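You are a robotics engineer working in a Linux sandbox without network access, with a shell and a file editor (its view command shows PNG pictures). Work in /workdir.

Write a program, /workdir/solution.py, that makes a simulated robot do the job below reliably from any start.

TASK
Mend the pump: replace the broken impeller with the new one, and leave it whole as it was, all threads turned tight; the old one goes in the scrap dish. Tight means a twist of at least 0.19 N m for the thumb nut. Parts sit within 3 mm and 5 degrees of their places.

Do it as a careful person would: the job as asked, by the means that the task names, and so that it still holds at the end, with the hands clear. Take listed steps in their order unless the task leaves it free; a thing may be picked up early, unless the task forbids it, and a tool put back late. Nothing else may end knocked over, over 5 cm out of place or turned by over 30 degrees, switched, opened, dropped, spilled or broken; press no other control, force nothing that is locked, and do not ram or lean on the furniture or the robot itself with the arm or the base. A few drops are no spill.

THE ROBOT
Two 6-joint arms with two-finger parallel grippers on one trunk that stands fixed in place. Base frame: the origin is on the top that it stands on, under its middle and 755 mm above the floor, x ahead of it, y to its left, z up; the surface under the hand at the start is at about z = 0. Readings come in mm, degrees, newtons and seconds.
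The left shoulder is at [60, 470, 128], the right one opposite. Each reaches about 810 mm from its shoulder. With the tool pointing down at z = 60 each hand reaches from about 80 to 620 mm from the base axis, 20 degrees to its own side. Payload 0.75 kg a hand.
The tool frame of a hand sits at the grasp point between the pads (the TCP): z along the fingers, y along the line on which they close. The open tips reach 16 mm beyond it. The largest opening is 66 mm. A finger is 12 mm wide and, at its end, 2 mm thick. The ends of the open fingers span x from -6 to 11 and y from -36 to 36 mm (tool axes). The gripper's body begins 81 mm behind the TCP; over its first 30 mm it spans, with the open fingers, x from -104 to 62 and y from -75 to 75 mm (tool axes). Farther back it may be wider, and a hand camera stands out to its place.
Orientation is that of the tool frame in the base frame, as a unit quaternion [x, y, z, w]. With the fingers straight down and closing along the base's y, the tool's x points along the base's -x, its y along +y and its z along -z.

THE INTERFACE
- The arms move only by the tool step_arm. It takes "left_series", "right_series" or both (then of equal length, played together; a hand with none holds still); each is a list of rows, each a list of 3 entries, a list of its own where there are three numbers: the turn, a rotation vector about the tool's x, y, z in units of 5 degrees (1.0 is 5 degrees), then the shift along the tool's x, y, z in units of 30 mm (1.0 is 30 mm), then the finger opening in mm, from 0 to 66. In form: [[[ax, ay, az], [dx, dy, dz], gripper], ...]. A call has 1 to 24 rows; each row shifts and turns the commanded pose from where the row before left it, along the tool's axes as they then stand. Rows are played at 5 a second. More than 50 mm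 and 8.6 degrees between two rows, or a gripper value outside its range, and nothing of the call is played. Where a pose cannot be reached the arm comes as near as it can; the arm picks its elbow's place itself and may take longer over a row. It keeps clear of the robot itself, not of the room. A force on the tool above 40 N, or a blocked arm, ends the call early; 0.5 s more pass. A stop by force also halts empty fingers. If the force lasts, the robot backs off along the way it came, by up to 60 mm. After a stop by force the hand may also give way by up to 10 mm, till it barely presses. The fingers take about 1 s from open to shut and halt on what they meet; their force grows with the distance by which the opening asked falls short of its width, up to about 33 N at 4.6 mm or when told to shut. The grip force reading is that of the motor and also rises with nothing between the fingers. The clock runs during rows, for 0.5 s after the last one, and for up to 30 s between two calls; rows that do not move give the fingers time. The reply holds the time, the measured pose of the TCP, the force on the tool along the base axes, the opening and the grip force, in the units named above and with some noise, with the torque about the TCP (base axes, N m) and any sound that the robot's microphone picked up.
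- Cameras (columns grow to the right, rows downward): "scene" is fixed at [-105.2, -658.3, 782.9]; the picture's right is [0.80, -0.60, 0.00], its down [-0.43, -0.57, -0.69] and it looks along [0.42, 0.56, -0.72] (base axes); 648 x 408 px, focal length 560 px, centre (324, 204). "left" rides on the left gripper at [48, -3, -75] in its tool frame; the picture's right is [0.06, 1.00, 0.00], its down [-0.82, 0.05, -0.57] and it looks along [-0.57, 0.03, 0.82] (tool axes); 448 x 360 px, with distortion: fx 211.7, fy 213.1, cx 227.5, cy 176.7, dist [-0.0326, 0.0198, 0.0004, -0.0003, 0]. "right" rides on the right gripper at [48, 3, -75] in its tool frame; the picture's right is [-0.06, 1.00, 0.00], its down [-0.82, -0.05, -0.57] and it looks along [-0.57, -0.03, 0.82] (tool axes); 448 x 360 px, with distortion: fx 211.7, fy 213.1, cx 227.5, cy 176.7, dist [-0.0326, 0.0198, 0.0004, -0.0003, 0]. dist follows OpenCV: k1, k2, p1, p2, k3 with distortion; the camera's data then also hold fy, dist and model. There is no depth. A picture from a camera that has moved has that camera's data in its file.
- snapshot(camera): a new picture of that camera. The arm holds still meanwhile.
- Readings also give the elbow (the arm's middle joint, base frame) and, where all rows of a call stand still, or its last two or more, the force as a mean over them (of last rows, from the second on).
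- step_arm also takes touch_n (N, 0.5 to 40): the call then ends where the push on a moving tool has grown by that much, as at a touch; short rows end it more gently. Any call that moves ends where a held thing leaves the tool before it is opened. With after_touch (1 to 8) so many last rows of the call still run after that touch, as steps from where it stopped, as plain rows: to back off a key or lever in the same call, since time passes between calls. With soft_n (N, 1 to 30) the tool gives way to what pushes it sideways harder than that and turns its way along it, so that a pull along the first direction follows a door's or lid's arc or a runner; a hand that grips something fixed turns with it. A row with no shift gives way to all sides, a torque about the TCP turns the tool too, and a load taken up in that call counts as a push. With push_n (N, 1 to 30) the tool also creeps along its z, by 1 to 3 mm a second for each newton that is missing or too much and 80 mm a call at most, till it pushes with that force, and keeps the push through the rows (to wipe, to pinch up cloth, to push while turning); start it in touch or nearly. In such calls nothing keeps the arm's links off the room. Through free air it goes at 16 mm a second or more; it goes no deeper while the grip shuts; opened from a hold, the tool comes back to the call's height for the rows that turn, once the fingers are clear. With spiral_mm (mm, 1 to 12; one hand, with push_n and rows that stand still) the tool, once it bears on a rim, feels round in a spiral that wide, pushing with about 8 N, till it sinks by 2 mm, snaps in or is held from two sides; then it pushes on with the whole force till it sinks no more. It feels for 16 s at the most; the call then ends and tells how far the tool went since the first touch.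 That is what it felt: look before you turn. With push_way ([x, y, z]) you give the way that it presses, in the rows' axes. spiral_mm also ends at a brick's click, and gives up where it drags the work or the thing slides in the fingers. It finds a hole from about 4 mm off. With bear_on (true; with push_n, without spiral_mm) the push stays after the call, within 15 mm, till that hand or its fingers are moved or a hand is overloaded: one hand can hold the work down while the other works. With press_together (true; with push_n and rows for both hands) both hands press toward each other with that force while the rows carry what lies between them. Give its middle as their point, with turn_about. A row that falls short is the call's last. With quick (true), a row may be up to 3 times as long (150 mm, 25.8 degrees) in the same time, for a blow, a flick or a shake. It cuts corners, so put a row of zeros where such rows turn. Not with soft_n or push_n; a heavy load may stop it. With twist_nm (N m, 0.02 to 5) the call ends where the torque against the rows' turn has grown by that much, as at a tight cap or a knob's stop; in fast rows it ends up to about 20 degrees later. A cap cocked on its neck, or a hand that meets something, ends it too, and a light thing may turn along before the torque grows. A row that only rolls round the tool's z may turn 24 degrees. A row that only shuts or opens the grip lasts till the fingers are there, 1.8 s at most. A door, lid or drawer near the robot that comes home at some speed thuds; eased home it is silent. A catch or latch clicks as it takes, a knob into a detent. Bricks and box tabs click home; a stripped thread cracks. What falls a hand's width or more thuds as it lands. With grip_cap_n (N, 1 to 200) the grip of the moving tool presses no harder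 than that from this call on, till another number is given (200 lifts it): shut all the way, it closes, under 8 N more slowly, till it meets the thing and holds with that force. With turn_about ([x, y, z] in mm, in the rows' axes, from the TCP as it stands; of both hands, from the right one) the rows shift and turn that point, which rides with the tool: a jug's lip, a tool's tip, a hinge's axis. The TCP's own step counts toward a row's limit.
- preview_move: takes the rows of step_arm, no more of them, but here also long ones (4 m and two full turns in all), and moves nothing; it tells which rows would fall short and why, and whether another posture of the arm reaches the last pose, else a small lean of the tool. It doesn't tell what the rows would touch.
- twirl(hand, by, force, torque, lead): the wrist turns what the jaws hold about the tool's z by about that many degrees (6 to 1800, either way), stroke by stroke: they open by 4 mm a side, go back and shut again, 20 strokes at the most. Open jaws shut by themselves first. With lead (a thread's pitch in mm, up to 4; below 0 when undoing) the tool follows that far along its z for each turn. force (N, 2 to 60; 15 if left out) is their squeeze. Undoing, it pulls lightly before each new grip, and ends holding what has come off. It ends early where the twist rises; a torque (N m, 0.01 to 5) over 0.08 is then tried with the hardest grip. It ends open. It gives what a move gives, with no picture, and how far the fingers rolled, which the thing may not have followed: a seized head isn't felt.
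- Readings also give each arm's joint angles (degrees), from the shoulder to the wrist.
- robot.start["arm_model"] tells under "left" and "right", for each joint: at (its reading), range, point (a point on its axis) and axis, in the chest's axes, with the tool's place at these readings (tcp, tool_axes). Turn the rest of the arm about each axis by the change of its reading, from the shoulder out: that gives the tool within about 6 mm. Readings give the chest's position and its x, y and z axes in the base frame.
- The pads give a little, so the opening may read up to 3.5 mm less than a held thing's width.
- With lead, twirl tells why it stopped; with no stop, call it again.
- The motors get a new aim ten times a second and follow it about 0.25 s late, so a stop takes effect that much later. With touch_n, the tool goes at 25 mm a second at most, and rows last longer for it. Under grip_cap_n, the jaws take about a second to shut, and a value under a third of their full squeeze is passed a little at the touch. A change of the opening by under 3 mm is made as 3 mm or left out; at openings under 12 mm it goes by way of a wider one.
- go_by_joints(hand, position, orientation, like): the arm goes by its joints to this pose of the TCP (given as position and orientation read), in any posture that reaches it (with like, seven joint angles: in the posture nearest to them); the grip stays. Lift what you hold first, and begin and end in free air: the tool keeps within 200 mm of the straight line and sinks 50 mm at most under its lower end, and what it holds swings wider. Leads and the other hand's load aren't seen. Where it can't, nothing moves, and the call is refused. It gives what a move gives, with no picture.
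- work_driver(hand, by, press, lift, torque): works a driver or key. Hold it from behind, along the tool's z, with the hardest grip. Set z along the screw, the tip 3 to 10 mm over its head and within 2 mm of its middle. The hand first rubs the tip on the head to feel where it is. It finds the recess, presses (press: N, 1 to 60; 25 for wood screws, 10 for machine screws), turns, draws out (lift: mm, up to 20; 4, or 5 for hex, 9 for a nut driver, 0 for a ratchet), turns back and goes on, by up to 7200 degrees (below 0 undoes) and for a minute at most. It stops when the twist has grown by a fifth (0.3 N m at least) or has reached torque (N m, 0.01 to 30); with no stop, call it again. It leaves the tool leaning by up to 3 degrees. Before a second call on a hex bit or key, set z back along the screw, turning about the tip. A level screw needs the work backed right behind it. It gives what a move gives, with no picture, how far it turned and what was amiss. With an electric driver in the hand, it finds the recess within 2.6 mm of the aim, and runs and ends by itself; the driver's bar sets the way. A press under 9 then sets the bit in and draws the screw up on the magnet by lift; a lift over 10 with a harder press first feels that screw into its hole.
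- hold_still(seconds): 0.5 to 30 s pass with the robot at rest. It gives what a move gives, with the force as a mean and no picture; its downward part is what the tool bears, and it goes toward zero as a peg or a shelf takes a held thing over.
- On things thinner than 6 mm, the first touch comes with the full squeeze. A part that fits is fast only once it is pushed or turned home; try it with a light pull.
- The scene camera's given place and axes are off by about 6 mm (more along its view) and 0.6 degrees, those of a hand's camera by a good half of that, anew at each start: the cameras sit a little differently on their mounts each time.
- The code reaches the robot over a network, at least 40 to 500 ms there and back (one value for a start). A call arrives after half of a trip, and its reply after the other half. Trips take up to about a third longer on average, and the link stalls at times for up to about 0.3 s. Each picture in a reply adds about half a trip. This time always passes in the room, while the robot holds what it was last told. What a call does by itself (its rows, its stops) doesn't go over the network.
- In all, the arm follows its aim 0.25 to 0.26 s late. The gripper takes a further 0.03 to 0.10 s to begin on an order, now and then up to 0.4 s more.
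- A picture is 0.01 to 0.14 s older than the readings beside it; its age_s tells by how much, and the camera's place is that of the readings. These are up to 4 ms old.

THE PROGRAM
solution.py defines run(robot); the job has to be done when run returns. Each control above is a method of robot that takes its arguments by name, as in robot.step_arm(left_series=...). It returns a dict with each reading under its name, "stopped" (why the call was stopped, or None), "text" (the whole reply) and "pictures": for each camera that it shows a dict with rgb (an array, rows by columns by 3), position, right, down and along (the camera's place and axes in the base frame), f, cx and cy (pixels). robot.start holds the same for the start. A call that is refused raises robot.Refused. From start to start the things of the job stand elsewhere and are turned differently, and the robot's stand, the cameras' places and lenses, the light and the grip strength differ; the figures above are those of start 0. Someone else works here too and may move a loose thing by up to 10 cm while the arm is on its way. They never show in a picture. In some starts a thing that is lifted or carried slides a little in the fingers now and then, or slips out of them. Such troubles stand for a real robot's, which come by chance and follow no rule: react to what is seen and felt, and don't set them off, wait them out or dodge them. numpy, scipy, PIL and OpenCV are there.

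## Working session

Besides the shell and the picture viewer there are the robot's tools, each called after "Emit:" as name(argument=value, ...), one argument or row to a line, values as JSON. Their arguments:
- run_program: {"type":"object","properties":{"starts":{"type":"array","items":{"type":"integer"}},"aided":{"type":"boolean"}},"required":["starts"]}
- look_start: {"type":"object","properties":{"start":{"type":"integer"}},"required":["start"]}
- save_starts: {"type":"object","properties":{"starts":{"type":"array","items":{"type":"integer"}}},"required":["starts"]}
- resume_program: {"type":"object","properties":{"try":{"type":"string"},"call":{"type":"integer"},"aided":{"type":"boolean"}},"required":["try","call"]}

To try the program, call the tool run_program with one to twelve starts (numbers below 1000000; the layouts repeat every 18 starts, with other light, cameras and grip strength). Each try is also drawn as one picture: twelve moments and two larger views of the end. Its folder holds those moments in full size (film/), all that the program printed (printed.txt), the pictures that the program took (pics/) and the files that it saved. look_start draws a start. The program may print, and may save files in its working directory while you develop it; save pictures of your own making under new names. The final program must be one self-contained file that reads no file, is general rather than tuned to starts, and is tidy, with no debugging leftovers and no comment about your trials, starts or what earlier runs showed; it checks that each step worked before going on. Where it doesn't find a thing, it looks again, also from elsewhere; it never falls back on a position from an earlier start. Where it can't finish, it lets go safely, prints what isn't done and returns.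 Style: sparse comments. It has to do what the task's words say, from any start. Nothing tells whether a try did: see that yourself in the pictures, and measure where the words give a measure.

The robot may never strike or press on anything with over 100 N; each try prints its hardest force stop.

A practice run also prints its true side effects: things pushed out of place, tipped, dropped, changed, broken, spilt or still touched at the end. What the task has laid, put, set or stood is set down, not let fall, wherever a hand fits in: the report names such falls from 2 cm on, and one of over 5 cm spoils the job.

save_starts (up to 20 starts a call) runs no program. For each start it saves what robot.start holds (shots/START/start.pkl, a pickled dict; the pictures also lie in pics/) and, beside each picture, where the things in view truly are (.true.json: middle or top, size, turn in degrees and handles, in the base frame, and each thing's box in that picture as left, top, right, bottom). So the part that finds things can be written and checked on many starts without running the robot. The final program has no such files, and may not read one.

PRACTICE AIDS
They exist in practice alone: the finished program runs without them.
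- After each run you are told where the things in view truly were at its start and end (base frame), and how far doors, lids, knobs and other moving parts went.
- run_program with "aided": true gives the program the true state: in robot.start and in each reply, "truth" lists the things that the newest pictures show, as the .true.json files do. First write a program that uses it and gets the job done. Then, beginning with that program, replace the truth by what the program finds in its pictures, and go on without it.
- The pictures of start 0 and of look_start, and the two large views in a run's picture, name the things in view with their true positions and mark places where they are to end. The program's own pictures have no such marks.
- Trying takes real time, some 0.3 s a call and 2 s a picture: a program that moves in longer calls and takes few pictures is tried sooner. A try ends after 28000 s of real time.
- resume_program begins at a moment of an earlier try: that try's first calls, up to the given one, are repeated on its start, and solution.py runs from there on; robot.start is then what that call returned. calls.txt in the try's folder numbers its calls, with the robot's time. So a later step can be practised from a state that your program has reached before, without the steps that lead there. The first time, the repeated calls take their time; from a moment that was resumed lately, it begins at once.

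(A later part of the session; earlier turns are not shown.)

```bash
cd /workdir/dev; sed -n 1,430p src/f_job.py
```

```text
RESTING, SURVEY_Z, PUMP_VIEW_Z = (280.0, 260.0), 220.0, 165.0
STROKE, BACK, THREAD, TIGHT, LEAN = 170.0, 315.0, 6.0, 0.28, 50.0
UPRIGHT, STEREO, LOOSE = (4, 4, 1, 0.2, 0.2, 4), (4, 4, 4, 0.2, 0.2, 4), (15, 15, 15, 4, 4, 5)
LEANS, ALOFT = (-50, -40, -30, -15, 0, 15, 28, 38), 180.0
NEARBY = np.mgrid[-11:12, -11:12, -2:9].reshape(3, -1).T
OFFSETS = [np.zeros(3)] + [polar(1.2, angle) for angle in (0, 180, 60, 240, 120, 300)] + [np.zeros(3)]


def best(fits, least):
    return max((fit for fit in fits if fit.score > 0.5 and fit.count > least), key=lambda fit: fit.count, default=None)


def distance(A, B):
    return np.linalg.norm(A[:2, 3] - B[:2, 3])


def flat(T):
    return frame(T[:3, 3] * [1, 1, 0], rz(bearing(T[:2, 0])))


def aloft(T):
    return shifted(T, UP * max(ALOFT - T[2, 3], 0))


def laying(part, held):
    """The most upright rest that a load can be brought to, how nearly, and the lean that does it."""
    ways = [(rest, abs(tilt(hand_pose(UP, 0, lean) @ held) - rest), lean) for rest in part.rests for lean in range(LEANS[0], LEANS[-1] + 1, 2)]
    return min(ways, key=lambda way: (way[1] > (25 if way[0] else part.steady), way))


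def roomiest(room, near):
    """The cell nearest to a pose among those that have room, or the most of it."""
    if room.max() < -20:
        raise Trouble("there is no room to put a part down")
    return CELLS[np.unravel_index((20 * np.minimum(room, 0) - cells_from(near)).argmax(), room.shape)]


class Job:
    def __init__(self, robot):
        self.right, self.left = Hand(robot, "right"), Hand(robot, "left")
        self.pump, self.dish = None, None
        self.fitted = [OLD, CAP, HOUSING, *NUTS]
        self.lying, self.laid, self.holding = {}, np.zeros(3), False

    def steps(self):
        return ([("find the pump", self.prepare_right), ("find the new impeller", self.prepare_left)]
                + [("take a thumb nut off", partial(self.remove_nut, nut)) for nut in NUTS]
                + [("take the housing off", self.remove_housing), ("take the shaft cap off", self.remove_cap),
                   ("put the broken impeller in the scrap dish", self.scrap_impeller),
                   ("bring the new impeller within reach", self.relay_impeller),
                   ("fit the new impeller", self.fit_impeller), ("fit the shaft cap", self.fit_cap),
                   ("fit the housing", self.fit_housing)]
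                + [("turn a thumb nut tight", partial(self.fit_nut, nut)) for nut in NUTS] + [("check the work", self.check_all)])

    # Getting about

    def obstacles(self):
        """Places, radii and heights of what stands on the table."""
        things = [(pose[:2, 3], part.radius, pose[2, 3] + part.height) for part, pose in self.lying.items()]
        things += [(hand.shoulder[:2], 115, 115) for hand in (self.right, self.left)]
        if self.pump is not None:
            things.append((self.pump[:2, 3], 70, PUMP_TOP if HOUSING in self.fitted else STUD_TOP))
        return things

    def pump_without(self, part):
        return pump_solids([other for other in self.fitted if other is not part])

    def known_solids(self, but):
        solids = placed(pump_solids(self.fitted), self.pump) + ([] if self.dish is None else placed(DISH, self.dish))
        return solids + [solid.moved(pose) for part, pose in self.lying.items() if part is not but for solid in part.solids]

    def relief(self, hand, but, place):
        """The heights on the map's cells; outside the strip that the work lies in, they are taken to rise steeply."""
        x, tray, eye = CELLS[..., 0], hand.floor[TRAY], UP * 1e5
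        outside = np.maximum(x - max(hand.far_edge, place[0] + but.radius), min(140, place[0] - 25) - x)
        depth = cast(placed(self.known_solids(but), frame(-eye)), CELLS.reshape(-1, 3) - eye)[0].reshape(x.shape)
        return np.max([np.clip(1.4 * outside, 0, 200), 16 * (np.abs(tray) < 8), eye[2] * (1 - depth)], 0)

    def look_around(self, hand, point, headings, relief, back=0.0):
        """Takes pictures from over or short of a point, as much higher as the turning hand needs."""
        hand.opening, views = 66, []
        for heading in headings:
            T = self.toward(hand, point - polar(back, heading), heading)
            lift = max(clash(T @ frame(R=rz(angle)), 66, relief + 12) for angle in range(0, 360, 20))
            self.travel(hand, self.toward(hand, T[:3, 3] + UP * lift, heading))
            views.append(hand.look())
        return views

    def travel(self, hand, T):
        """Goes to pose T, as low as the things on the way allow."""
        below = max(18.0, hand.held[2, 3] if hand.load else 0.0)
        beside = max(45.0, hand.load.radius if hand.load else 0.0) + 25

        def over(line):
            z = np.full(len(line), 45 + below)
            for place, radius, top in self.obstacles():
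                near = np.linalg.norm(line[:, :2] - place, axis=1) < radius + beside
                z[near] = np.maximum(z[near], top + below + 16)
            z[[0, -1]] = np.maximum(z, line[:, 2])[[0, -1]]
            for i, j in combinations(range(len(z)), 2):
                z[i:j + 1] = np.maximum(z[i:j + 1], np.linspace(z[i], z[j], j - i + 1))
            return z

        far = distance(T, hand.pose) > 100
        if hand.adrift:
            hand.reset()
        if hand.move(T, over=over) or np.abs(gap(T, hand.pose)).max() > 20:
            hand.adrift = True
            raise Trouble(f"the {hand.side} arm was stopped on its way")
        hand.adrift = far

    def around(self, hand, radius, swing, z, turn=0.0):
        """A pose at this reach and bearing from the shoulder, the bearing counted toward the other arm."""
        swing *= 1 if hand is self.right else -1
        return hand_pose(hand.shoulder * [1, 1, 0] + polar(radius, swing) + UP * z, swing + turn)

    def rest(self, hand):
        hand.opening = 66
        self.travel(hand, self.around(hand, RESTING[0], 0, RESTING[1]))

    def toward(self, hand, point, heading):
        """The pose over a point, drawn in or out as far as the arm's reach needs."""
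        heading = hand.swing(point) + np.clip(wrap(heading - hand.swing(point)), -STROKE + 2, STROKE - 2)
        for back in np.arange(0, 300, 10) * np.sign(distance(frame(point), frame(hand.shoulder)) - 250):
            T = hand_pose(point - polar(back, hand.swing(point)), heading)
            if hand.reaches(T):
                return T
        raise Trouble("a place is out of reach")

    # Finding things

    def survey(self, hand, places):
        views = []
        for place in places:
            self.travel(hand, self.around(hand, *place))
            views.append(hand.look())
        return views

    def match_pump(self, hand, view, guess, radius, turn, spread):
        """Fits the pump near a guess; a radius of 0 leaves out the search."""
        poses = [pose for score, pose in search([view], pump_marks(self.fitted), guess, radius, turn) if score > 0.4] if radius else [guess]
        return best((Fit([view], pump_solids(self.fitted), pose, spread, hand.load_solids(), reaches=(10, 7, 5, 3, 2, 2))
                     for pose in poses), 70)

    def match_part(self, hand, view, part, guess, radius, spread=UPRIGHT):
        fits = []
        for score, pose in search([view], part.marks, guess, radius, 180.0 if part is HOUSING else 0.0, 4):
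            if score > 0.4:
                backdrop = view.backdrop(pose, part.radius)
                if part.period == 90:
                    disc = Fit([view], part.solids[:3], pose, spread, backdrop=backdrop)
                    pose = align_vanes(view, disc.pose)
                fits.append(Fit([view], part.solids, pose, spread, backdrop=backdrop, reaches=(5, 3, 2, 2)))
        return best(fits, 1.5 * part.radius if part is HOUSING else 12)

    def calibrate(self, hand, views, pose, level, match, centre, stations):
        """Sights a thing from many sides, and starts anew if it is moved meanwhile."""
        hand.opening, hand.sightings = 66, []
        for offset, turn in stations * 3:
            swing = hand.swing(pose[:3, 3])
            self.travel(hand, self.toward(hand, pose[:3, 3] * [1, 1, 0] + rz(swing) @ offset, swing + turn))
            view = hand.look()
            views = views + [view]
            fit = match(view, pose, 40) or match(view, pose, 160)
            if fit is None:
                note(hand, "not sighted")  #D
                continue
            note(hand, "sighted", round(fit.count), round(fit.score, 2), gap(fit.pose @ frame(centre), pose @ frame(centre)))  #D
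            if distance(fit.pose, pose) > (30 if len(hand.sightings) < 3 else 12):
                hand.sightings = []
            hand.sight(view, fit, centre)
            pose = hand.calibrate(fit.pose, level)
            if len(hand.sightings) >= len(stations):
                note(hand, "free", hand.errors, np.abs(hand.residual).max(), pose[:3, 3])  #D
                hand.fit_mount(views)
                pose = hand.calibrate(pose, level)
                note(hand, "calibrated", hand.errors, gap(hand.mount, hand.stated_mount), np.abs(hand.residual).max(), pose[:3, 3])  #D
                hand.map_floor(views, pose)
                return pose
        raise Trouble("nothing could be sighted to measure the arm by")

    def seek(self, hand, views, match, name):
        """Looks for a thing in the views at hand, then from other places."""
        for places in ([], [(400, 25, 200), (400, 50, 200), (400, 70, 200)], [(250, 60, 200, 40), (480, 55, 200, 120), (330, 40, 200, -70)]):
            views = self.survey(hand, places) or views
            fit = best(filter(None, (match(view, frame(view.on_level([224, 110], 0))) for view in views)), 0)
            if fit:
                return fit.pose
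        raise Trouble(f"the {name} can't be found")

    def prepare_right(self):
        hand = self.right
        if self.left.position[1] < 250:
            self.rest(self.left)
        views = self.survey(hand, [(200, -15, SURVEY_Z), (330, -15, SURVEY_Z), (200, 35, SURVEY_Z), (330, 25, SURVEY_Z), (340, 55, SURVEY_Z)])
        pose = self.seek(hand, views[-2:], lambda view, guess: self.match_pump(hand, view, guess, 300, 180, LOOSE), "pump")
        self.pump = self.calibrate(
            hand, views, pose, 0.0, lambda view, guess, radius: self.match_pump(hand, view, guess, radius, 10 if radius < 100 else 180, LOOSE),
            (0, 0, 80), [((-20, 0, 220), 0), ((0, 0, 180), -70), ((-30, 0, 170), -150), ((0, -60, 170), -60), ((20, 0, 170), 0),
                         ((-40, 0, 165), 0), ((0, 60, 170), 60), ((0, 0, 180), 80), ((-50, 0, 170), 150), ((10, 0, 165), 165)])
        self.dish = self.find_dish(views)

    def prepare_left(self):
        hand = self.left
        self.rest(self.right)
        views = self.survey(hand, [(300, 0, SURVEY_Z), (300, 25, SURVEY_Z), (420, 72, SURVEY_Z), (370, 52, SURVEY_Z)])
        match = lambda view, guess, radius: self.match_part(hand, view, NEW, guess, radius, LOOSE)
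        pose = self.seek(hand, views[-2:], lambda view, guess: match(view, shifted(guess, UP * TRAY_Z), 300), NEW.name)

        def match_turned(view, guess, radius):
            fit = match(view, guess, radius)
            if fit:
                turn = bearing(guess[:2, 0]) - bearing(fit.pose[:2, 0])
                fit = Fit([view], NEW.solids, fit.pose @ frame(R=rz(turn - wrap(turn, 90))), LOOSE, backdrop=TRAY, reaches=(3, 2))
            return fit

        self.lying[NEW] = self.calibrate(
            hand, views, pose, TRAY_Z, match_turned, (0, 0, 10),
            [((0, 0, 150), 0), ((0, 0, 90), -90), ((0, 0, 70), -160), ((0, -50, 90), -30), ((20, 0, 65), 0),
             ((0, 60, 90), 20), ((0, 0, 70), 90), ((0, 0, 130), 160)])
        self.rest(hand)

    def find_dish(self, views):
        """The pose of the largest red patch, with x along its length."""
        red = largest_patch(ndimage.binary_opening(np.any([view.plan(RED, CELLS, 20) > 0.5 for view in views], 0), iterations=2))
        if red.sum() < 200:
            return None
        middle, (length, breadth), yaw = cv2.minAreaRect(CELLS[red][:, :2].astype(np.float32))
        return frame((*middle, 0), rz(yaw + 90 * (breadth > length)))

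    def in_dish(self, pose):
        return self.dish is not None and distance(pose, self.dish) < 70

    def room(self, hand, part):
        """How much room each cell ahead of the shoulder leaves to the pump, the dish, the other parts and the bare table's edge."""
        size, reach = max(part.radius, 25), cells_from(frame(hand.shoulder))
        room = [hand.floor[TABLE] - 25 - size, cells_from(self.pump) - 195, reach - 235, 345 - reach, CELLS[..., 0] - 240]
        room += [cells_from(pose) - (62 if HOUSING not in (part, other) else 125) for other, pose in self.lying.items() if other is not part]
        if self.dish is not None:
            room.append(cells_from(self.dish) - 110 - size)
        return np.min(room, 0)

    def free_place(self, part):
        return roomiest(self.room(self.right, part), self.pump)

    def tray_place(self):
        room = np.minimum(self.left.floor[TRAY] - 47, cells_from(self.pump) - 150)
        return roomiest(room, frame(self.right.shoulder)) + UP * TRAY_Z

    def view_pump(self, heading, aside=0.0):
        """Looks at the pump from above, and at the load with it."""
        hand = self.right
        z = PUMP_VIEW_Z + (30 if hand.load is HOUSING else 0)
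        for attempt in range(6):
            point = self.pump[:3, 3] * [1, 1, 0] + rz(heading) @ (-15, aside, z + 15 * (attempt // 2))
            self.travel(hand, self.toward(hand, point, heading + 40 * (attempt // 2)))
            view = hand.look()
            fit = self.match_pump(hand, view, flat(self.pump), 0, 0, UPRIGHT)
            if fit is None or fit.score < 0.65:
                fit = best(filter(None, [fit, self.match_pump(hand, view, flat(self.pump), 150, 40, UPRIGHT)]), 0)
            if fit:
                note(hand, "pump", round(fit.count), round(fit.score, 2), gap(fit.pose @ frame(UP * 90), self.pump @ frame(UP * 90)))  #D
                moved, self.pump = distance(fit.pose, self.pump), fit.pose
                if moved < 25:
                    if hand.load:
                        hand.check_load(view, placed(pump_solids(self.fitted), self.pump))
                    return view
        raise Trouble("the pump can't be found")

    def seat(self, part):
        return frame(apply(self.pump, part.seat[:3, 3]), rz(bearing(self.pump[:2, 0])))

    def height_over_seat(self, view, part):
        """How high a part on its pin is above its seat, or None if it isn't there."""
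        others = placed(self.pump_without(part), self.pump)
        solids = [solid for solid in part.solids if solid.round or part is HOUSING]
        fit = best((Fit([view], solids, shifted(self.seat(part), UP * z), (0.05, 0.05, 5, 0.1, 0.1, 0.1), others, reaches=(4, 3, 2, 2))
                    for z in (0, 6)), 8)
        note(self.right, "over seat", part.name, *((round(fit.count), fit.score, gap(fit.pose, self.seat(part))[2]) if fit else ()))  #D
        return fit and fit.pose[2, 3] - self.seat(part)[2, 3]

    def inspect(self, part, heading):
        """Measures how high a fitted part is above its seat; one that is gone is taken to lie nearby."""
        for turn in (0, 60, -120):
            aside = (rz(-heading - turn) @ self.pump[:3, :3] @ part.seat[:3, 3])[1]
            height = self.height_over_seat(self.view_pump(heading + turn, 0.7 * aside), part)
            if height is not None:
                return height
        self.fitted.remove(part)
        self.lying[part] = frame(self.seat(part)[:3, 3] * [1, 1, 0])
        raise Trouble(f"the {part.name} isn't on the pump")

    # Picking and placing

    def grip_heading(self, hand, part, pose, near=None):
        near = hand.swing(pose[:3, 3]) if near is None else near
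        if part is HOUSING:
            return bearing(pose[:2, 0]) + 180 * (abs(wrap(bearing(self.pump[:2, 0]) - hand.swing(self.pump[:3, 3]))) > 150)
        return near + wrap(bearing(pose[:2, 0]) + part.phase - near, part.period) if part.period else near

    def grasp(self, hand, part, pose, heading):
        """Comes down over a part and shuts on it."""
        T = hand.grip_pose(part, pose, heading)
        above = shifted(T, UP * (part.height + 24 - part.grip[1]))
        hand.opening = part.opening
        self.travel(hand, shifted(above, UP * 8))
        hand.move(above, pace=5)
        hand.settle(above, 1.5, 4.0)
        hand.move(T, pace=5)
        if hand.position[2] < T[2, 3] + 4:
            hand.settle(T, 0.7 if part in NUTS else 1.0)
            if (hand.take_flats if part in NUTS else hand.take)(part, pose):
                return
        hand.move(shifted(above, UP * 20), pace=8)
        raise Trouble(f"the {part.name} couldn't be gripped")

    def examine(self, hand, part, guess):
        """The pose in which a loose part lies near a guess, or None if it isn't there."""
        place, heading, known = guess[:3, 3], self.grip_heading(hand, part, guess), self.known_solids(part)
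        relief, aside = self.relief(hand, part, place), 110 if wrap(heading - hand.swing(place)) < 0 else -110
        views = self.look_around(hand, place + UP * (part.height + 55), (heading + aside, heading), relief)
        views = [view.behind(known, place[2] + 8) for view in views]
        if part is HOUSING:
            fit = best(filter(None, (self.match_part(hand, view, part, guess, 30) for view in views)), 0)
            if fit is None:
                return None
            pose = fit.pose
        else:
            match, near = search(views, part.marks, guess, 30, count=1)[0]
            places, attitudes = near[:3, 3] + NEARBY, part.attitudes(bearing(guess[:2, 0]))
            ranked = recognise(views, part, places, attitudes, self.laid)
            note(hand, "recognised", part.name, match, gap(near, guess)[:2], rank(ranked), things(hand, (part.name[-3:],)))  #D
            score, pose = ranked[0]
            if match > 0.08 and score < 5 + max(other for other, at in ranked if not upright(at)):
                headings = bearing(pose[:2, 2]) + np.array([0, 180])
                views += [view.behind(known, place[2] + 8) for view in self.look_around(hand, near[:3, 3] + UP * 50, headings, relief, 50)]
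                ranked = recognise(views, part, places, attitudes, self.laid)
                note(hand, "recognised", rank(ranked))  #D
                score, pose = ranked[0]
            if match < 0.08 or score < 13:
                return None
        if not upright(pose):
            return pose
        fit = Fit(views, part.solids, pose, STEREO, backdrop=views[0].backdrop(pose, part.radius), reaches=(5, 3, 2, 2))
        note(hand, "found", part.name, round(fit.count), round(fit.score, 2), gap(fit.pose, pose)[[0, 1, 2, 5]], fit.pose[:3, 3])  #D
        return fit.pose if fit.score > 0.5 else pose

    def sweep(self, hand, part):
        """Where a loose part may be: where it was last, then where its colour shows on the table or on the pump."""
        last, known = self.lying[part], self.known_solids(part)
        if upright(last):
            yield last
        for centre in (last[:3, 3] * [1, 1, 0], self.around(hand, 330, 15, 0)[:3, 3]):
            headings = hand.swing(centre) + np.array([-135, -45, 45, 135])
            views, found = self.look_around(hand, centre + UP * 200, headings, self.relief(hand, part, centre), 30), []
            for guess, radius in [(frame(centre), 290)] + [(frame(apply(self.pump, UP * z)), 60) for z in (FLANGE_Z, 76, 96, 112, 120)]:
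                shown = [view.behind(known, guess[2, 3] + 8) for view in views]
                found += search(shown, part.marks, guess, radius, 180.0 if part is HOUSING else 0.0, 12)
            found = [(match - distance(pose, last) / 1000 - max(pose[0, 3] - hand.far_edge, 0) / 150, pose)
                     for match, pose in found if match > (0.7 if pose[2, 3] > 100 else 0.12) and self.may_lie(hand, part, pose)]
            found.sort(key=lambda entry: -entry[0])
            note(hand, "sweep", *[f"{match:.2f} {pose[:3, 3].round()}" for match, pose in found[:5]])  #D
            yield from (pose for _, pose in found[:4])

    def may_lie(self, hand, part, pose):
        taken = any(other is not part and distance(pose, at) < 15 for other, at in self.lying.items())
        return not taken and (hand.on_floor(pose) or self.in_dish(pose) or distance(pose, self.pump) < 110)

    def locate(self, hand, part):
        for guess in self.sweep(hand, part):
            pose = self.examine(hand, part, guess)
            if pose is not None and self.may_lie(hand, part, pose):
                self.lying[part], self.laid = pose, np.zeros(3)
                return pose
        raise Trouble(f"the {part.name} can't be found")

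    def clear_heading(self, hand, part, pose, relief):
        """A heading at which the hand has room to grip a standing part from above, or None."""
        for heading in self.grip_heading(hand, part, pose) + np.array([0, -90, 90, 180]):
            grips = [hand.grip_pose(part, pose, heading + roll) for roll in (range(-100, 101, 20) if part in NUTS else [0])]
            roomy = distance(pose, frame(hand.shoulder)) > 190 and max(clash(T, part.opening, relief) for T in grips) < 4
            if (roomy or part is HOUSING) and hand.reaches(grips[len(grips) // 2]):
                return heading
        return None

    def fetch(self, hand, part):
        """Takes a loose part up; one that has fallen over or is hemmed in is first set upright in the open."""
        for _ in range(8):
            if hand.load is part and upright(frame(R=DOWN) @ hand.held):
                return
            if hand.load:
                self.lay(hand)
            pose = self.locate(hand, part)
            relief = self.relief(hand, part, pose[:3, 3])
            heading = self.clear_heading(hand, part, pose, relief) if upright(pose) else None
            if heading is None:
                self.pinch(hand, part, pose, relief)
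                self.lay(hand)
                continue
            self.grasp(hand, part, pose, heading)
            if part in NUTS:
                hand.centre(part)
            del self.lying[part]
            hand.rise(15, pace=5)
        raise Trouble(f"the {part.name} can't be set upright")

    def swoop(self, hand, T):
        """Goes to a leaning pose; the hand turns high above everything."""
        self.travel(hand, self.toward(hand, aloft(hand.pose)[:3, 3], hand.heading))
        self.travel(hand, aloft(T))
        hand.move(T, pace=15)

    def plan_pinch(self, hand, part, pose, relief):
        """The tool's pose at a part's waist from which the part can be turned the farthest upright."""
        waist = apply(pose, UP * part.waist) + UP * max(8.5 - part.waist_height(pose), 0)
        slanted, plans = 20 < tilt(pose) < 160, []
        for turn, lean in product(range(0, 360, 30 if slanted else 90 if part.period == 90 else 15), LEANS):
            T = pinch_pose(waist, bearing(pose[:2, 2 if slanted else 0]) + turn, lean)
            depth = max(clash(T, part.span, relief), clash(drawn_back(T), 66, relief))
            if depth < 14 and hand.reaches(T, drawn_back(T), aloft(drawn_back(T))):
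                rest, miss, _ = laying(part, inv(T) @ pose)
                strain, askew = np.abs(hand.joints_for(T)[3:] - [0, 70, 0]).max(), slanted * abs(wrap(turn, 180))
                plans.append((12 * depth + rest + 2 * askew + miss / 4 + abs(lean) / 20 + strain / 30, T))
        if not plans:
            raise Trouble(f"the {part.name} lies where the hand can't get at it")
        note(hand, "plans", len(plans), min(plan[0] for plan in plans))  #D
        return min(plans, key=lambda plan: plan[0])[1]

    def pinch(self, hand, part, pose, relief):
        T, views = self.plan_pinch(hand, part, pose, relief), []
```

```bash
cd /workdir/dev; sed -n 431,860p src/f_job.py
```

```text
        note(hand, "pinch", part.name, tilt(pose), T[:3, 3], "axis", T[:3, 2], hand.joints_for(T))  #D
        hand.opening = 66
        self.swoop(hand, drawn_back(T))
        for aside in (-18, 18):
            hand.move(shifted(drawn_back(T), aside * T[:3, 1]), pace=8)
            views.append(hand.look())
        place = apply(pose, UP * part.waist) - UP * part.waist_height(pose)
        score, seen = recognise(views, part, place + 0.7 * (NEARBY - NEARBY.mean(0)), [pose[:3, :3]])[0]
        note(hand, "seen", score, gap(seen, pose)[:3])  #D
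        if score > 8:
            T, pose = seen @ inv(pose) @ T, seen
        hand.opening = part.span
        for back, within in ((25, 2.0), (0, 1.0)):
            hand.move(T @ frame(-UP * back), pace=5)
            hand.settle(T @ frame(-UP * back), within, 1.5 * within)
        note(hand, "at", gap(hand.pose, T))  #D
        if hand.take(part, pose, anyhow=True):
            del self.lying[part]
        hand.rise(20, pace=5)
        hand.move(aloft(hand.pose), pace=15)
        if not hand.load:
            raise Trouble(f"the {part.name} couldn't be gripped")

    def lay(self, hand):
        """Sets the load down as upright as the wrist can turn it, where the hand has room to go on turning it."""
        part, plans = hand.load, []
        rest, miss, lean = laying(part, hand.held)
        room, relief = self.room(hand, part), ndimage.grey_dilation(self.relief(hand, part, self.pump[:3, 3]), 5)
        places = [roomiest(room, self.around(hand, 300, swing, 0)) for swing in range(-45, 50, 15)]
        for place, heading in product(places, range(0, 360, 20)):
            poses = [pinch_pose(place + UP * 9, heading, each) for each in ((lean, LEANS[0], LEANS[-1]) if rest else [lean])]
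            poses += [drawn_back(T) for T in poses]
            if hand.reaches(*poses, *map(aloft, poses)):
                plans.append((12 * max(clash(T, 66, relief) for T in poses) + distance(poses[0], hand.pose) / 30, place, heading))
        if not plans:
            raise Trouble("there is no room to put a part down")
        cost, place, heading = min(plans, key=lambda plan: plan[0])
        note(hand, "lay", part.name, rest, miss, "lean", lean, "heading", heading, place, cost, len(plans))  #D
        T = hand_pose(np.zeros(3), heading, lean)
        T = shifted(T, place + UP * part.waist_height(T @ hand.held) - apply(T @ hand.held, UP * part.waist))
        self.swoop(hand, shifted(T, UP * 20))
        hand.sink(T)
        self.lying[part], self.laid = frame(place), (hand.pose @ hand.held)[:3, 2]
        hand.release(part.span)
        hand.move(drawn_back(hand.pose), pace=8)
        hand.move(aloft(hand.pose), pace=15)

    def pose_for(self, hand, position, heading):
        """The tool's pose that has the load upright at this position."""
        turn = bearing((DOWN @ hand.held[:3, :3])[:2, 0])
        return frame(position, rz(heading + turn)) @ inv(hand.held)

    def set_down(self, hand, position, heading):
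        part = hand.load
        self.travel(hand, self.pose_for(hand, position + UP * 45, heading))
        hand.check_load(hand.look(), [])
        height = hand.sink(self.pose_for(hand, position, heading))
        if height > 8:
            hand.rise(45)
            raise Trouble(f"something is in the way of the {part.name}")
        self.lying[part] = frame([*apply(hand.pose, hand.held[:3, 3])[:2], position[2]], rz(bearing((hand.pose @ hand.held)[:2, 0])))
        hand.release(part.opening)
        hand.rise(45)

    def park(self, part):
        self.fetch(self.right, part)
        place = self.free_place(part)
        note(self.right, "park", part.name, place)  #D
        self.set_down(self.right, place, self.right.swing(place) - 20)

    def parting(self, by, pace):
        """Draws the load up; returns how far it has parted from the pump, or NaN if that isn't seen."""
        hand, part, start = self.right, self.right.load, self.right.pose
        hand.rise(by, pace)
        view, carried = hand.look(), hand.pose @ inv(start) @ self.pump
        fit = max((Fit([view], self.pump_without(part), pose, (3, 3, 6, 3, 3, 2), hand.load_solids(), reaches=(10, 7, 5, 3, 2, 2))
                   for pose in (self.pump, carried)), key=lambda fit: fit.count)
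        note(hand, "parted", part.name, round(fit.count), fit.score, (inv(fit.pose @ part.seat) @ carried @ part.seat)[2, 3], tilt(fit.pose))  #D
        return (inv(fit.pose @ part.seat) @ carried @ part.seat)[2, 3] if fit.score > 0.3 else np.nan

    def lift_off(self, part, by, pace):
        """Draws the gripped part off the pump, and sees that the pump stays down."""
        hand, start = self.right, self.right.pose
        if not self.parting(by, pace) > 0.5 * by:
            hand.move(start, pace)
            raise Trouble(f"the {part.name} doesn't come off")
        self.fitted.remove(part)

    # Taking apart

    def follow_pump(self, nut, height):
        """Sees from where the hand is how far the turning has dragged the pump."""
        hand, turning = self.right, placed(nut.solids, shifted(self.seat(nut), UP * height))
        fit = Fit([hand.look()], self.pump_without(nut), flat(self.pump), UPRIGHT, turning, reaches=(10, 7, 5, 3, 2, 2))
        note(hand, "follow", round(fit.count), fit.score, gap(fit.pose @ nut.seat, self.pump @ nut.seat)[:3], gap(hand.pose, fit.pose @ nut.seat)[:3])  #D
        if best([fit], 70):
            self.pump = fit.pose

    def regrip(self, nut, back, height):
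        """Lets the nut go, turns the wrist back by a whole number of flats and grips it again."""
        hand = self.right
        hand.release(34)
        self.follow_pump(nut, height)
        hand.roll(hand.q[5] + back)
        pose = shifted(self.seat(nut), UP * height)
        hand.settle(hand.grip_pose(nut, pose, hand.heading), 1.0, 2.0, 4)
        if not hand.take_flats(nut, pose):
            raise Trouble("the thumb nut couldn't be gripped again")

    def grasp_fitted(self, part, heading):
        """Grips a part where it sits on the pump; returns how high above its seat that is."""
        hand = self.right
        hand.opening = 66
        height = self.inspect(part, heading)
        pose = shifted(self.seat(part), UP * (height if part in NUTS else 0.0))
        if part is OLD:
            pose = align_vanes(hand.look(), pose)
        self.grasp(hand, part, pose, heading if part is CAP else self.grip_heading(hand, part, pose, heading))
        return height

    def unscrews(self):
        """Tries a small turn: a nut that only rests on the end of its thread won't take it."""
        hand = self.right
        hand.roll(hand.q[5] - 5)
        turns = hand.twist > -0.3
        note(hand, "probe", hand.twist)  #D
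        hand.relax()
        return turns

    def remove_nut(self, nut):
        hand = self.right
        if nut in self.fitted:
            height = self.grasp_fitted(nut, hand.swing(self.seat(nut)[:3, 3]) - 10)
            height = max(height - 1.5, 0.0)
            while height < THREAD - 1.5 or self.unscrews():
                height += (hand.q[5] + STROKE) / 360
                hand.roll(-STROKE)
                if height > THREAD + 0.3:
                    break
                self.regrip(nut, BACK, height)
            self.lift_off(nut, 15, 3)
        self.park(nut)

    def remove_housing(self):
        if HOUSING in self.fitted:
            self.grasp_fitted(HOUSING, self.grip_heading(self.right, HOUSING, self.pump))
            self.lift_off(HOUSING, 25, 4)
            self.right.rise(35, pace=4)
        self.park(HOUSING)

    def leaning(self, pump, side, back):
        """The left tool's pose with its tips on the flange, or that far back from there."""
        R = rot(polar(LEAN, side + 90)) @ rz(side) @ DOWN
        return frame(apply(pump, UP * FLANGE_Z) + polar(39, side) + UP * 5 - R[:, 2] * (16 + back), R)

    def holding_side(self, pump):
        hand = self.left
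        for turn in (-25, 25, -32, 32, -40, 40, -15, 15, -50, 50):
            side = hand.swing(pump[:3, 3]) + 180 + turn
            clear = min(abs(wrap(bearing(pump[:2, 0]) + angle - side)) for angle in STUD_ANGLES) > 30
            if clear and hand.reaches(*(self.leaning(pump, side, back) for back in (-10, 150))):
                return side
        raise Trouble("the pump is out of the left hand's reach")

    def hold_pump(self):
        """Presses the flange down with the left fingertips; returns the side they come from."""
        hand, pump = self.left, self.pump
        hand.opening = 66
        for back, radius in ((170, 120), (110, 40)):
            side = self.holding_side(pump)
            self.travel(hand, shifted(self.leaning(pump, side, back), UP * 30))
            fit = self.match_pump(hand, hand.look(), pump, radius, 10, (10, 10, 10, 2, 2, 5))
            if fit is None:
                raise Trouble("the left hand doesn't see the pump")
            note(hand, "pump", round(fit.count), round(fit.score, 2), gap(fit.pose, pump), side)  #D
            pump = fit.pose
        hand.grip(0)
        self.holding = True
        hand.move(shifted(self.leaning(pump, side, 70), UP * 15), pace=15)
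        T = self.leaning(pump, side, 0)
        hand.move(shifted(T, UP * 12), pace=8)
        hand.settle(shifted(T, UP * 12), 2.0, 4.0)
        if abs(hand.sink(T)) > 10:
            raise Trouble("the left hand missed the flange")
        hand.move(shifted(hand.pose, -UP * 16), pace=3)
        note(hand, "pressed", gap(hand.pose, T))  #D
        return side

    def free_pump(self):
        hand = self.left
        hand.relax()
        hand.rise(15, pace=5)
        hand.move(shifted(hand.pose, UP * 40 - 110 * hand.pose[:3, 2]), pace=15)
        self.holding = False
        self.rest(hand)

    def remove_cap(self):
        if CAP in self.fitted:
            self.grasp_fitted(CAP, self.hold_pump() + 180)
            self.lift_off(CAP, 35, 2)
            self.right.rise(30)
            self.free_pump()
        self.park(CAP)

    def view_dish(self):
        hand = self.right
        for _ in range(6):
            if self.dish is None:
                self.dish = self.find_dish(self.survey(hand, [(230, 10, SURVEY_Z), (230, 55, SURVEY_Z), (350, 20, SURVEY_Z)]))
                continue
            point, views = self.dish[:3, 3] + UP * 190, []
            for turn in (-90, 90)[::1 if hand.q[5] > 0 else -1]:
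                self.travel(hand, self.toward(hand, point, hand.swing(point) + turn))
                views.append(hand.look())
            before, self.dish = self.dish, self.find_dish(views)
            note(hand, "dish", self.dish is not None and gap(self.dish, before)[:2])  #D
            if self.dish is not None and distance(self.dish, before) < 25:
                return self.dish[:3, 3]
        raise Trouble("the scrap dish can't be found")

    def check_scrap(self):
        hand = self.right
        hand.opening = 66
        self.view_dish()
        return distance(self.locate(hand, OLD), self.dish) < 35

    def scrap_impeller(self):
        hand = self.right
        if OLD in self.fitted:
            self.grasp_fitted(OLD, hand.swing(self.pump[:3, 3]))
            self.lift_off(OLD, 35, 4)
        self.fetch(hand, OLD)
        place = self.view_dish()
        self.set_down(hand, place + UP * DISH_Z, hand.swing(place))
        if not self.check_scrap():
            raise Trouble("the broken impeller isn't in the dish")

    # Putting together

    def relay_impeller(self):
        """The left hand moves the new impeller to the tray's corner that the right one reaches."""
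        hand = self.left
        place = self.tray_place()
        note(hand, "relay", place)  #D
        self.rest(self.right)
        self.fetch(hand, NEW)
        self.set_down(hand, place, self.right.swing(place) + 180)
        self.rest(hand)

    def engage(self, part, mouth, heading, went_on):
        """Lowers a part onto its pin, which its foot meets at the mouth's height, till it goes on."""
        hand = self.right
        if part in self.fitted:
            self.grasp_fitted(part, heading)
            self.lift_off(part, 25, 4)
            hand.rise(35, pace=4)
        self.fetch(hand, part)
        for offset in OFFSETS:
            self.view_pump(heading, 75 if part is HOUSING else 0)
            if part in NUTS and (abs(hand.held[0, 3]) > 3 or tilt(frame(R=DOWN) @ hand.held) > 5):
                break
            if part.period >= 90:
                turn = bearing(self.pump[:2, 0]) - bearing((DOWN @ hand.held[:3, :3])[:2, 0])
                heading += wrap(turn - heading, part.period)
            T = self.pose_for(hand, self.seat(part)[:3, 3] + UP * (mouth - part.seat[2, 3]) + rz(heading) @ offset, heading)
            self.travel(hand, shifted(T, UP * 15))
            above = hand.actual(hand.nodded(hand.joints_for(T), -4.0))
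            hand.move(above, pace=3)
            hand.settle(above, 0.45)
            hand.dip(T[2, 3] - (4.5 if part in NUTS else 7.5))
            note(hand, "dipped", part.name, offset[:2], gap(hand.pose, T)[:5])  #D
            if went_on(T[2, 3]):
                self.fitted.append(part)
                return
            hand.rise(12, pace=3)
        self.park(part)
        raise Trouble(f"the {part.name} doesn't go on")

    def slid_on(self, level):
        hand = self.right
        if hand.position[2] > level - 3:
            hand.push(8, spiral_mm=3)
            note(hand, "spiral", hand.position[2] - level, words(hand))  #D
        return hand.position[2] < level - 3

    def threaded(self, level):
        """Gives a nut its first turn, and tries it with a light pull."""
        hand = self.right
        hand.roll(STROKE, twist_nm=0.2)
        start = hand.pose
        hand.relax()
        caught = self.parting(6, 2) < 2.5
        note(hand, "started", start[2, 3] - level, caught)  #D
        if caught:
            hand.dip(start[2, 3])
        else:
            hand.roll(-STROKE)
        return caught

    def let_go_on_pump(self, opening):
        hand = self.right
        hand.release(opening)
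        hand.rise(40)
        hand.opening = 66

    def is_home(self, part, within):
        """Whether a part is down on its seat; in doubt, a look from the other side cancels the parallax."""
        heading = self.right.heading
        height = self.inspect(part, heading)
        return height < within or height + self.inspect(part, heading + 180) < 2 * within

    def slide_home(self, part, mouth, heading, opening):
        hand = self.right
        self.engage(part, mouth, heading, self.slid_on)
        hand.sink(self.pose_for(hand, self.seat(part)[:3, 3], hand.heading))
        self.let_go_on_pump(opening)
        if not self.is_home(part, 2.8):
            raise Trouble(f"the {part.name} isn't down on its seat")

    def square_heading(self):
        swing = self.right.swing(self.pump[:3, 3])
        return swing + wrap(bearing(self.pump[:2, 0]) - swing, 180)

    def fit_impeller(self):
        self.slide_home(NEW, SHAFT_TOP, self.square_heading(), 48)

    def fit_cap(self):
        hand = self.right
        if CAP not in self.fitted:
            hand.snapped = False
            self.engage(CAP, SHAFT_TOP, self.square_heading(), self.slid_on)
            for force in (10, 16, 22):
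                if not hand.snapped:
                    hand.push(force)
                note(hand, "pushed", force, gap(hand.pose @ hand.held, self.seat(CAP))[:3], hand.snapped)  #D
            self.let_go_on_pump(CAP.opening)
            if self.is_home(CAP, 1.5) and hand.snapped:
                return
        self.press_cap()

    def press_cap(self):
        """Presses the cap home with the shut fingertips."""
        hand = self.right
        hand.opening = 66
        top = self.inspect(CAP, self.square_heading()) + CAP.height
        T = hand_pose(self.seat(CAP)[:3, 3] + polar(3.5, hand.heading) + UP * (top + 17), hand.heading)
        hand.grip(0)
        self.travel(hand, shifted(T, UP * 12))
        hand.settle(shifted(T, UP * 6), 1.0, 3.0)
        hand.sink(T)
        hand.push(28)
        self.let_go_on_pump(0)
        if not self.is_home(CAP, 1.5):
            raise Trouble("the shaft cap isn't home")

    def fit_housing(self):
        self.slide_home(HOUSING, STUD_TOP - 2, self.grip_heading(self.right, HOUSING, self.pump), HOUSING.opening)

    def fit_nut(self, nut):
        hand = self.right
        if nut not in self.fitted:
            self.engage(nut, STUD_TOP, hand.swing(self.seat(nut)[:3, 3]) + STROKE - 3, self.threaded)
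            hand.release(34)
            hand.rise(40)
        hand.opening = 66
        heading = hand.heading + BACK * (hand.q[5] > 140)
        height = self.inspect(nut, heading)
        self.grasp(hand, nut, shifted(self.seat(nut), UP * height), heading)
        idle = []
        for _ in range(9):
            turn = (STROKE - hand.q[5]) / 360
            if hand.roll(STROKE, 23.5 if height - turn > 0.7 else 8.0, twist_nm=0.1):
                break
            idle.append(hand.twist)
            height = max(height - turn, 0.0)
            self.regrip(nut, -BACK, height)
        note(hand, "down", height, hand.q[5], np.array(idle))  #D
        tight = self.tighten(nut, np.clip(np.median(idle or [0.05]), 0.02, 0.2) + TIGHT)
        self.let_go_on_pump(34)
        if not (tight and self.is_home(nut, 1.4)):
            raise Trouble("the thumb nut isn't tight")

    def tighten(self, nut, goal):
        """Turns on in small steps till the wrist's twist is at the goal twice running, or stays just short of it."""
        hand = self.right
        if hand.q[5] > 110:
            self.regrip(nut, -90, 0.0)
        twists = np.zeros(1)
        while len(twists) < 24 and twists[-2:].min() < goal and (twists > goal - 0.05).sum() < 5:
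            hand.roll(hand.aim[5] + (2.5 if twists[-1] < goal - 0.05 else 1.0))
            twists = np.append(twists, hand.twist)
        note(hand, "twists", goal, twists[1:])  #D
        return (twists > goal - 0.05).sum() > 1

    # Ending

    def check_all(self):
        hand = self.right
        hand.opening = 66
        for nut in NUTS:
            if nut not in self.fitted or not self.is_home(nut, 1.6):
                self.fit_nut(nut)
        if OLD not in self.lying or not self.check_scrap():
            self.scrap_impeller()

    def recover(self):
        """Brings the hands into free air, and notes where a lost part was last."""
        for hand in (self.right, self.left):
            if hand.lost and hand.lost not in self.fitted and distance(hand.pose, self.seat(hand.lost)) < 8:
                self.fitted.append(hand.lost)
            elif hand.lost and hand.lost not in self.fitted:
                self.lying[hand.lost] = flat(hand.pose @ hand.held)
                note(hand, "LOST", hand.position, things(hand, scene=True))  #D
            hand.lost = None
            if hand is self.left and self.holding:
                self.free_pump()
            elif hand.position[2] < PUMP_VIEW_Z - 10:
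                hand.relax()
                if hand.load is None or hand.load in self.fitted:
                    hand.release(np.clip(hand.width + 8, 34, 66))
                hand.rise(45, pace=5)

    def withdraw(self):
        for hand in (self.right, self.left):
            if hand.load:
                self.lay(hand)
            self.rest(hand)
```

```bash
cd /workdir; cat dev/lib.py; cat dev/t46.py; cat dev/t48.py; grep -n -B6 -A10 "DROPPED" runs/026_start122/log.txt | cut -c1-230 | tail -60
```

```text
import glob,pickle,sys,os
for f in sorted(glob.glob('/workdir/dev/src/[a-y]_*.py')): exec(compile(open(f).read(),f,'exec'))
from PIL import Image
np.set_printoptions(precision=2, suppress=True, linewidth=200)
class Fake:
    def __init__(s,start): s.start=start
def rec(run): return pickle.load(open(glob.glob(f'/workdir/runs/{run}*/rec.pkl')[0],'rb'))
def viewat(h,L,i):
    j=i
    while h.side+'_position' not in L[j][2]: j-=1
    h.read(L[j][2]); h.robot.snapshot=lambda camera: L[i][2]
    return h.look()
def up(v,scale=3,gamma=1.0): return cv2.resize((255*(v.rgb/255)**gamma).astype(np.uint8),None,fx=scale,fy=scale,interpolation=cv2.INTER_CUBIC)
def dots(im,u,scale=3,col=(0,255,0)):
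    for x,y in (np.asarray(u).reshape(-1,2)+0.5)*scale-0.5:
        if abs(x)<1e4 and abs(y)<1e4: cv2.circle(im,(int(round(x)),int(round(y))),1,col,-1)
    return im
def showfit(f,v,scale=3,im=None):
    im=up(v,scale) if im is None else im; k=0
    for view,P,n,found,w in f.marks:
        g=f.good[k:k+len(P)]>.3; k+=len(P)
        if view is v:
            u=v.project(apply(f.pose,P)); dots(im,u[g],scale); dots(im,u[~g],scale,(255,0,255))
    return im
def showmodel(v,solids,scale=3,im=None,col=(0,255,0)):
    im=up(v,scale) if im is None else im
    S=placed(solids,inv(v.pose))
    for s in S:
        s2=Solid(s.size,s.low,s.high,s.colour,'tbs',s.at); P,_=s2.outline(3/212,"tbs")
        P=P[cast(S,P/P[:,2:])[0]>P[:,2]-.5]; dots(im,v.pixels(P),scale,col)
    return im
def crop(im,u,r,scale=3):
    x,y=(np.array(u)*scale).astype(int); r=int(r*scale); p=np.pad(im,((r,r),(r,r),(0,0)))
    x=np.clip(x,0,im.shape[1]);y=np.clip(y,0,im.shape[0])
    return p[y:y+2*r,x:x+2*r].copy()
def label(im,t): return cv2.putText(np.ascontiguousarray(im),str(t),(3,14),0,0.45,(0,255,255),1)
def save(ims,f='a',cols=2):
    if not isinstance(ims,list): ims=[ims]
    h=max(i.shape[0] for i in ims);w=max(i.shape[1] for i in ims);cols=min(cols,len(ims))
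    W=np.zeros((h*((len(ims)+cols-1)//cols),w*cols,3),np.uint8)
    for k,i in enumerate(ims): W[(k//cols)*h:(k//cols)*h+i.shape[0],(k%cols)*w:(k%cols)*w+i.shape[1]]=i
    Image.fromarray(W).save(f'/workdir/pics/{f}.png')
def ck(path):
    n,ds,more=pickle.load(open('/workdir/runs/'+path+'.ck','rb')); hs=[]
    for d in ds:
        h=Hand.__new__(Hand); h.__dict__.update(d); h.robot=Fake(None); hs.append(h)
    return hs,more
def snaps(L): return [i for i,x in enumerate(L) if x[0]=='snapshot']
def circle(vs,Ps,r,z,cin,cout,c=(0,0),reach=3,sel=None,fixz=False):
    """fit radius and height of a circle edge; sel(view,normal3d,eye)->mask"""
    for it in range(4):
        F=[]
        for v,P in zip(vs,Ps):
            a=np.linspace(0,2*np.pi,90,endpoint=False); n3=np.c_[np.cos(a),np.sin(a),0*a]; X=n3*r+[*c,z]
            u=v.project(apply(P,X)); nn=unit(v.project(apply(P,X+.1*n3))-u); t=unit(np.roll(u,1,0)-np.roll(u,-1,0)); n=t[:,::-1]*[1,-1]; n*=np.sign((n*nn).sum(1))[:,None]
            eye=apply(inv(P),v.pose[:3,3]); facing=((eye-X)*n3).sum(1)>0
            f,w=v.find_edges(u,n,np.full(90,cin),np.full(90,cout),reach if it<2 else 2)
            w=w*v.shows(u)*({None:1,'near':facing,'far':~facing}[sel]); F.append((v,P,n3,n,f,w))
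        res=lambda x: np.concatenate([((v.project(apply(P,n3*x[0]+[*c,x[1]]))-f)*n).sum(1)*w for v,P,n3,n,f,w in F]+[[(x[1]-z)*(100 if fixz else 0)]])
        s=least_squares(res,[r,z],loss='cauchy',f_scale=.4); r,z=s.x
    return np.round([r,z,np.abs(s.fun[s.fun!=0]).mean(),sum(f[5].sum() for f in F)],2)
exec(compile(open('/workdir/dev/rec.py').read().replace('def rec','def rec_'),'rec.py','exec'))
def note(*a): pass
def job(path): return back(Fake(None),path)
def job(path):
    J=back(Fake(None),path)
    for h in (J.right,J.left):
        if not hasattr(h,'far_edge'): h.far_edge=440
    return J
import pickle,sys,numpy as np
L=pickle.load(open(f'/workdir/runs/{sys.argv[1]}/rec.pkl','rb')); seen={}
for i,(n,kw,r) in enumerate(L):
    if n not in('snapshot','start'): continue
    for t in r.get('truth',[]):
        c=t.get('centre') or t.get('top'); k=t['name']
        if c is None or not any(s in k for s in sys.argv[2:]) or c[2]>40: continue
        c=np.array(c[:3]); S=seen.setdefault(k,[])
        m=[s for s in S if np.linalg.norm(s[0]-c)<4]
        if m: m[0][2]=i
        else: S.append([c,i,i])
for k,S in seen.items(): print(k,'; '.join(f'{c.round()} {a}-{b}' for c,a,b in S))
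from lib import *
run,a,b,c=sys.argv[1],int(sys.argv[2]),int(sys.argv[3]),sys.argv[4]
L=rec(run); J=job(run+'/'+c); h=J.right; h.read(L[a][2]) if 'right_position' in L[a][2] else 0
for i in range(a,b):
    n,kw,r=L[i]
    if 'right_position' not in r or 'left_series' in kw: continue
    q0=h.q; h.read(r); S=kw.get('right_series',[[0,0,0]])
    print(i,len(S),'o',S[-1][2],'p',h.position.round(1),'q5',round(h.q[5]),'w',h.width,'F',h.force.round(),'tw',round(h.twist,2),(r['stopped'] or '')[30:70])
103-376 569 r recognised 37:90/180 16:90/0 11:50/180 at [305.9 -95.2 67.4] |Fz 6 Tz 0.04 w 65.5
104-376 569 r plans 4 228.32 |Fz 6 Tz 0.04 w 65.5
105-376 569 r pinch thumb nut 90.0 [289.1 -91.75 77.79] axis [0.66 -0.38 -0.64] [77.99 30.59 89.31 -47.64 81.82 125.5] |Fz 6 Tz 0.04 w 65.5
106-384 585 r seen 56.2 [2.1 -2.8 -1.4] |Fz -1 Tz 0.18 w 65.5
107-394 598 r settled 7 [5.94 -3.49 -1.1 -0.57 0.6 -0.66] |Fz 9 Tz 0.18 w 39.0
108-394 598 r at [-5.94 3.49 1.1 0.57 -0.6 0.66] |Fz 9 Tz 0.18 w 39.0
--
142-527 803 r sunk 3 [1.75 1.03 0.13 0.22 -0.28 0.21] |Fz 23 Tz -0.02 w 22.0
143-=== CHECKPOINT 5 call 530 time 806.5 take the housing off
144-533 811 r pump 457 0.96 [-0.29 0.29 -0.11 -0.15 -0.21 0.03] |Fz -7 Tz -0.04 w 66.0
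145-533 811 r over seat housing 256 0.98 0.37 |Fz -7 Tz -0.04 w 66.0
146-538 818 r take housing [2.96 0.03 64.74] |Fz 5 Tz 0.01 w 29.0
147-540 820 r parted housing 76 0.97 23.67 0.49 |Fz -9 Tz 0.01 w 29.0
148:541 824 r TROUBLE the housing was DROPPED |Fz 0 Tz -0.01 w 0.0
149-544 826 r pump 464 0.96 [0.02 -0.14 0.23 0.14 0.01 0.05] |Fz 5 Tz 0.01 w 66.0
150-544 826 r over seat housing 262 0.99 0.3 |Fz 5 Tz 0.01 w 66.0
151-548 832 r take housing [3.13 -0.03 64.78] |Fz 5 Tz 0.01 w 29.0
152-550 835 r parted housing 73 0.97 24.75 0.48 |Fz -9 Tz 0.0 w 29.0
153-551 838 r park housing [290 -525. 0.] |Fz -10 Tz -0.02 w 29.0
154-553 843 r in hand housing 225 0.71 [-0.1 1.4 -0.3 0.1 0.1 -0.2] 277 0.87 [-0.2 1.5 -1.6 0 -0.3 -0.2] |Fz 6 Tz -0.02 w 29.0
155-556 848 r sunk 3 [2.39 0.14 0.15 -0.07 -0.36 -0.12] |Fz 22 Tz -0.04 w 29.0
156-=== CHECKPOINT 6 call 559 time 851.8 take the shaft cap off
157-562 857 l pump 167 0.8 [-9.28 -15.96 -1.19 0.26 -0.08 -1.2] 92.53 |Fz -1 Tz -0.3 w 66.0
158-565 859 l pump 266 0.81 [-0.1 1.12 -0.21 0.21 -0.04 -0.14] 91.14 |Fz -1 Tz -0.32 w 66.0
--
160-573 872 l pressed [3.09 -3.73 -3.52 -1.66 -0.6 0.5] |Fz 14 Tz -0.38 w 0.0
161-576 878 r pump 315 0.78 [-0.32 -0.23 -0.66 -0.13 -0.06 0.36] |Fz -7 Tz 0.07 w 66.0
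162-576 878 r over seat shaft cap 33 1.0 0.11 |Fz -7 Tz 0.07 w 66.0
163-583 886 r take shaft cap [2.59 -0.39 18.32] |Fz -0 Tz -0.03 w 14.2
164-585 891 r parted shaft cap 238 0.8 33.41 0.24 |Fz -8 Tz 0.02 w 14.2
165-590 892 r park shaft cap [400 -455. 0.] |Fz -9 Tz 0.0 w 14.2
166:591 905 r TROUBLE the shaft cap was DROPPED |Fz 0 Tz 0.0 w 0.0
167-592 905 r LOST [367.31 -203.95 140.92] mot 359 -98 52 -61 0; imp 285 119 16 -143 0; hou 294 -526 34 -123 0; cap 363 -150 101 -62 0; nut 366 -303 8 -14 0; nut 384 -362 8 111 0; nut 356 -417 8 -78 0; imp 359 -98 66 -61 0 |Fz 0 T
168-602 919 r recognised shaft cap 0.0 [-30 -30.] -3:90/30 -4:90/180 -5:90/-30 at [319.3 -235.1 14.] cap 364 -149 101 -64 1 |Fz 11 Tz 0.14 w 66.0
169-610 936 r sweep 0.82 [359. -147. 96.] 0.38 [362. -137. 76.] 0.11 [348. -143. 76.] 0.11 [356. -139. 56.] 0.07 [368. -151. 76.] |Fz -5 Tz -0.03 w 66.0
170-616 954 r recognised shaft cap 0.97 [-2. 2.] 36:0/0 26:180/180 17:90/-30 at [358.5 -145.8 94.7] cap 364 -149 101 -64 0 |Fz -1 Tz -0.01 w 66.0
171-616 954 r found shaft cap 83 1.0 [0.08 -0.08 -1.16 -0.] [358.56 -145.86 93.54] |Fz -1 Tz -0.01 w 66.0
172-622 963 r take shaft cap [2.19 -0.03 18.52] |Fz -1 Tz 0.02 w 14.2
173-623 965 r park shaft cap [400 -455. 0.] |Fz -8 Tz 0.01 w 14.2
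174-625 969 r in hand shaft cap 28 0.97 [0.8 1.2 0 0 -0.1 0.] 29 1.0 [0.4 1.3 0.9 0.2 -0.6 0.] |Fz 5 Tz 0.0 w 14.2
175-628 974 r sunk 3 [1. 0.75 -0.72 0.08 -0.42 0.24] |Fz 14 Tz 0.06 w 14.2
176-=== CHECKPOINT 7 call 631 time 978.3 put the broken impeller in the scrap dish
--
192-686 1075 l in hand new impeller 34 0.36 [-0.2 0.5 0 0 0 0.4] 40 0.4 [-0.4 4.4 -0.7 -11.4 -0.8 3.1] |Fz -3 Tz -0.07 w 40.5
193-688 1079 l sunk 0 [-0.09 -0.48 2.01 0.19 0 0.03] |Fz 3 Tz 0.07 w 40.5
194-=== CHECKPOINT 9 call 692 time 1087.2 fit the new impeller
195-700 1100 r recognised new impeller 0.99 [4. 12.] 154:0/-14 32:180/-154 -7:112/45 at [198.9 68.6 7.] imp 205 66 16 167 0; imp 234 -346 14 -99 0 |Fz -3 Tz 0.0 w 66.0
196-700 1100 r found new impeller 169 0.98 [0.4 0.34 -0.5 1.62] [199.31 68.92 6.51] |Fz -3 Tz 0.0 w 66.0
197-708 1114 r take new impeller [3.07 0.07 23.7] |Fz 0 Tz -0.04 w 40.5
198:710 1118 r TROUBLE the new impeller was DROPPED |Fz 2 Tz 0.03 w 0.0
199-711 1118 r LOST [224.23 39.85 96.57] mot 359 -98 52 -61 0; imp 204 65 16 167 0; hou 294 -526 34 -123 0; nut 366 -303 8 -14 0; nut 384 -362 8 111 0; nut 356 -417 8 -78 0; imp 234 -346 14 -99 0 |Fz 2 Tz 0.03 w 0.0
200-721 1133 r recognised new impeller 0.91 [-22. 30.] 131:0/-12 18:180/-132 13:112/105 at [198.2 68.1 6.] imp 204 65 16 167 0; imp 234 -346 14 -99 0 |Fz -8 Tz 0.03 w 66.0
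201-721 1133 r found new impeller 128 0.96 [0.55 -0.25 0.92 -1.01] [198.75 67.87 6.93] |Fz -8 Tz 0.03 w 66.0
202-727 1144 r take new impeller [2.29 0.34 21.68] |Fz 1 Tz -0.04 w 40.5
203-730 1149 r pump 216 0.91 [0.01 0.12 -0.15 -0.03 -0.05 0.06] |Fz 4 Tz 0.04 w 40.5
204-730 1149 r in hand new impeller 53 0.58 [-0.7 1.2 -0.1 0.2 0 -0.5] 90 0.96 [0.1 1.4 -2.3 -0.3 -0.9 -0.1] |Fz 4 Tz 0.04 w 40.5
205-735 1157 r dipped new impeller [0 0.] [-0.88 -0.18 -9.21 -0.9 0.67] |Fz 2 Tz -0.05 w 40.5
206-737 1160 r sunk 0 [-0.56 -0.1 2.62 -0.21 0.25 0.1] |Fz 7 Tz 0.0 w 40.5
207-742 1165 r pump 397 0.9 [-0.06 -0.03 0.01 -0.02 -0.01 -0.02] |Fz 2 Tz 0.04 w 66.0
208-742 1165 r over seat new impeller 64 0.81 0.59 |Fz 2 Tz 0.04 w 66.0
```

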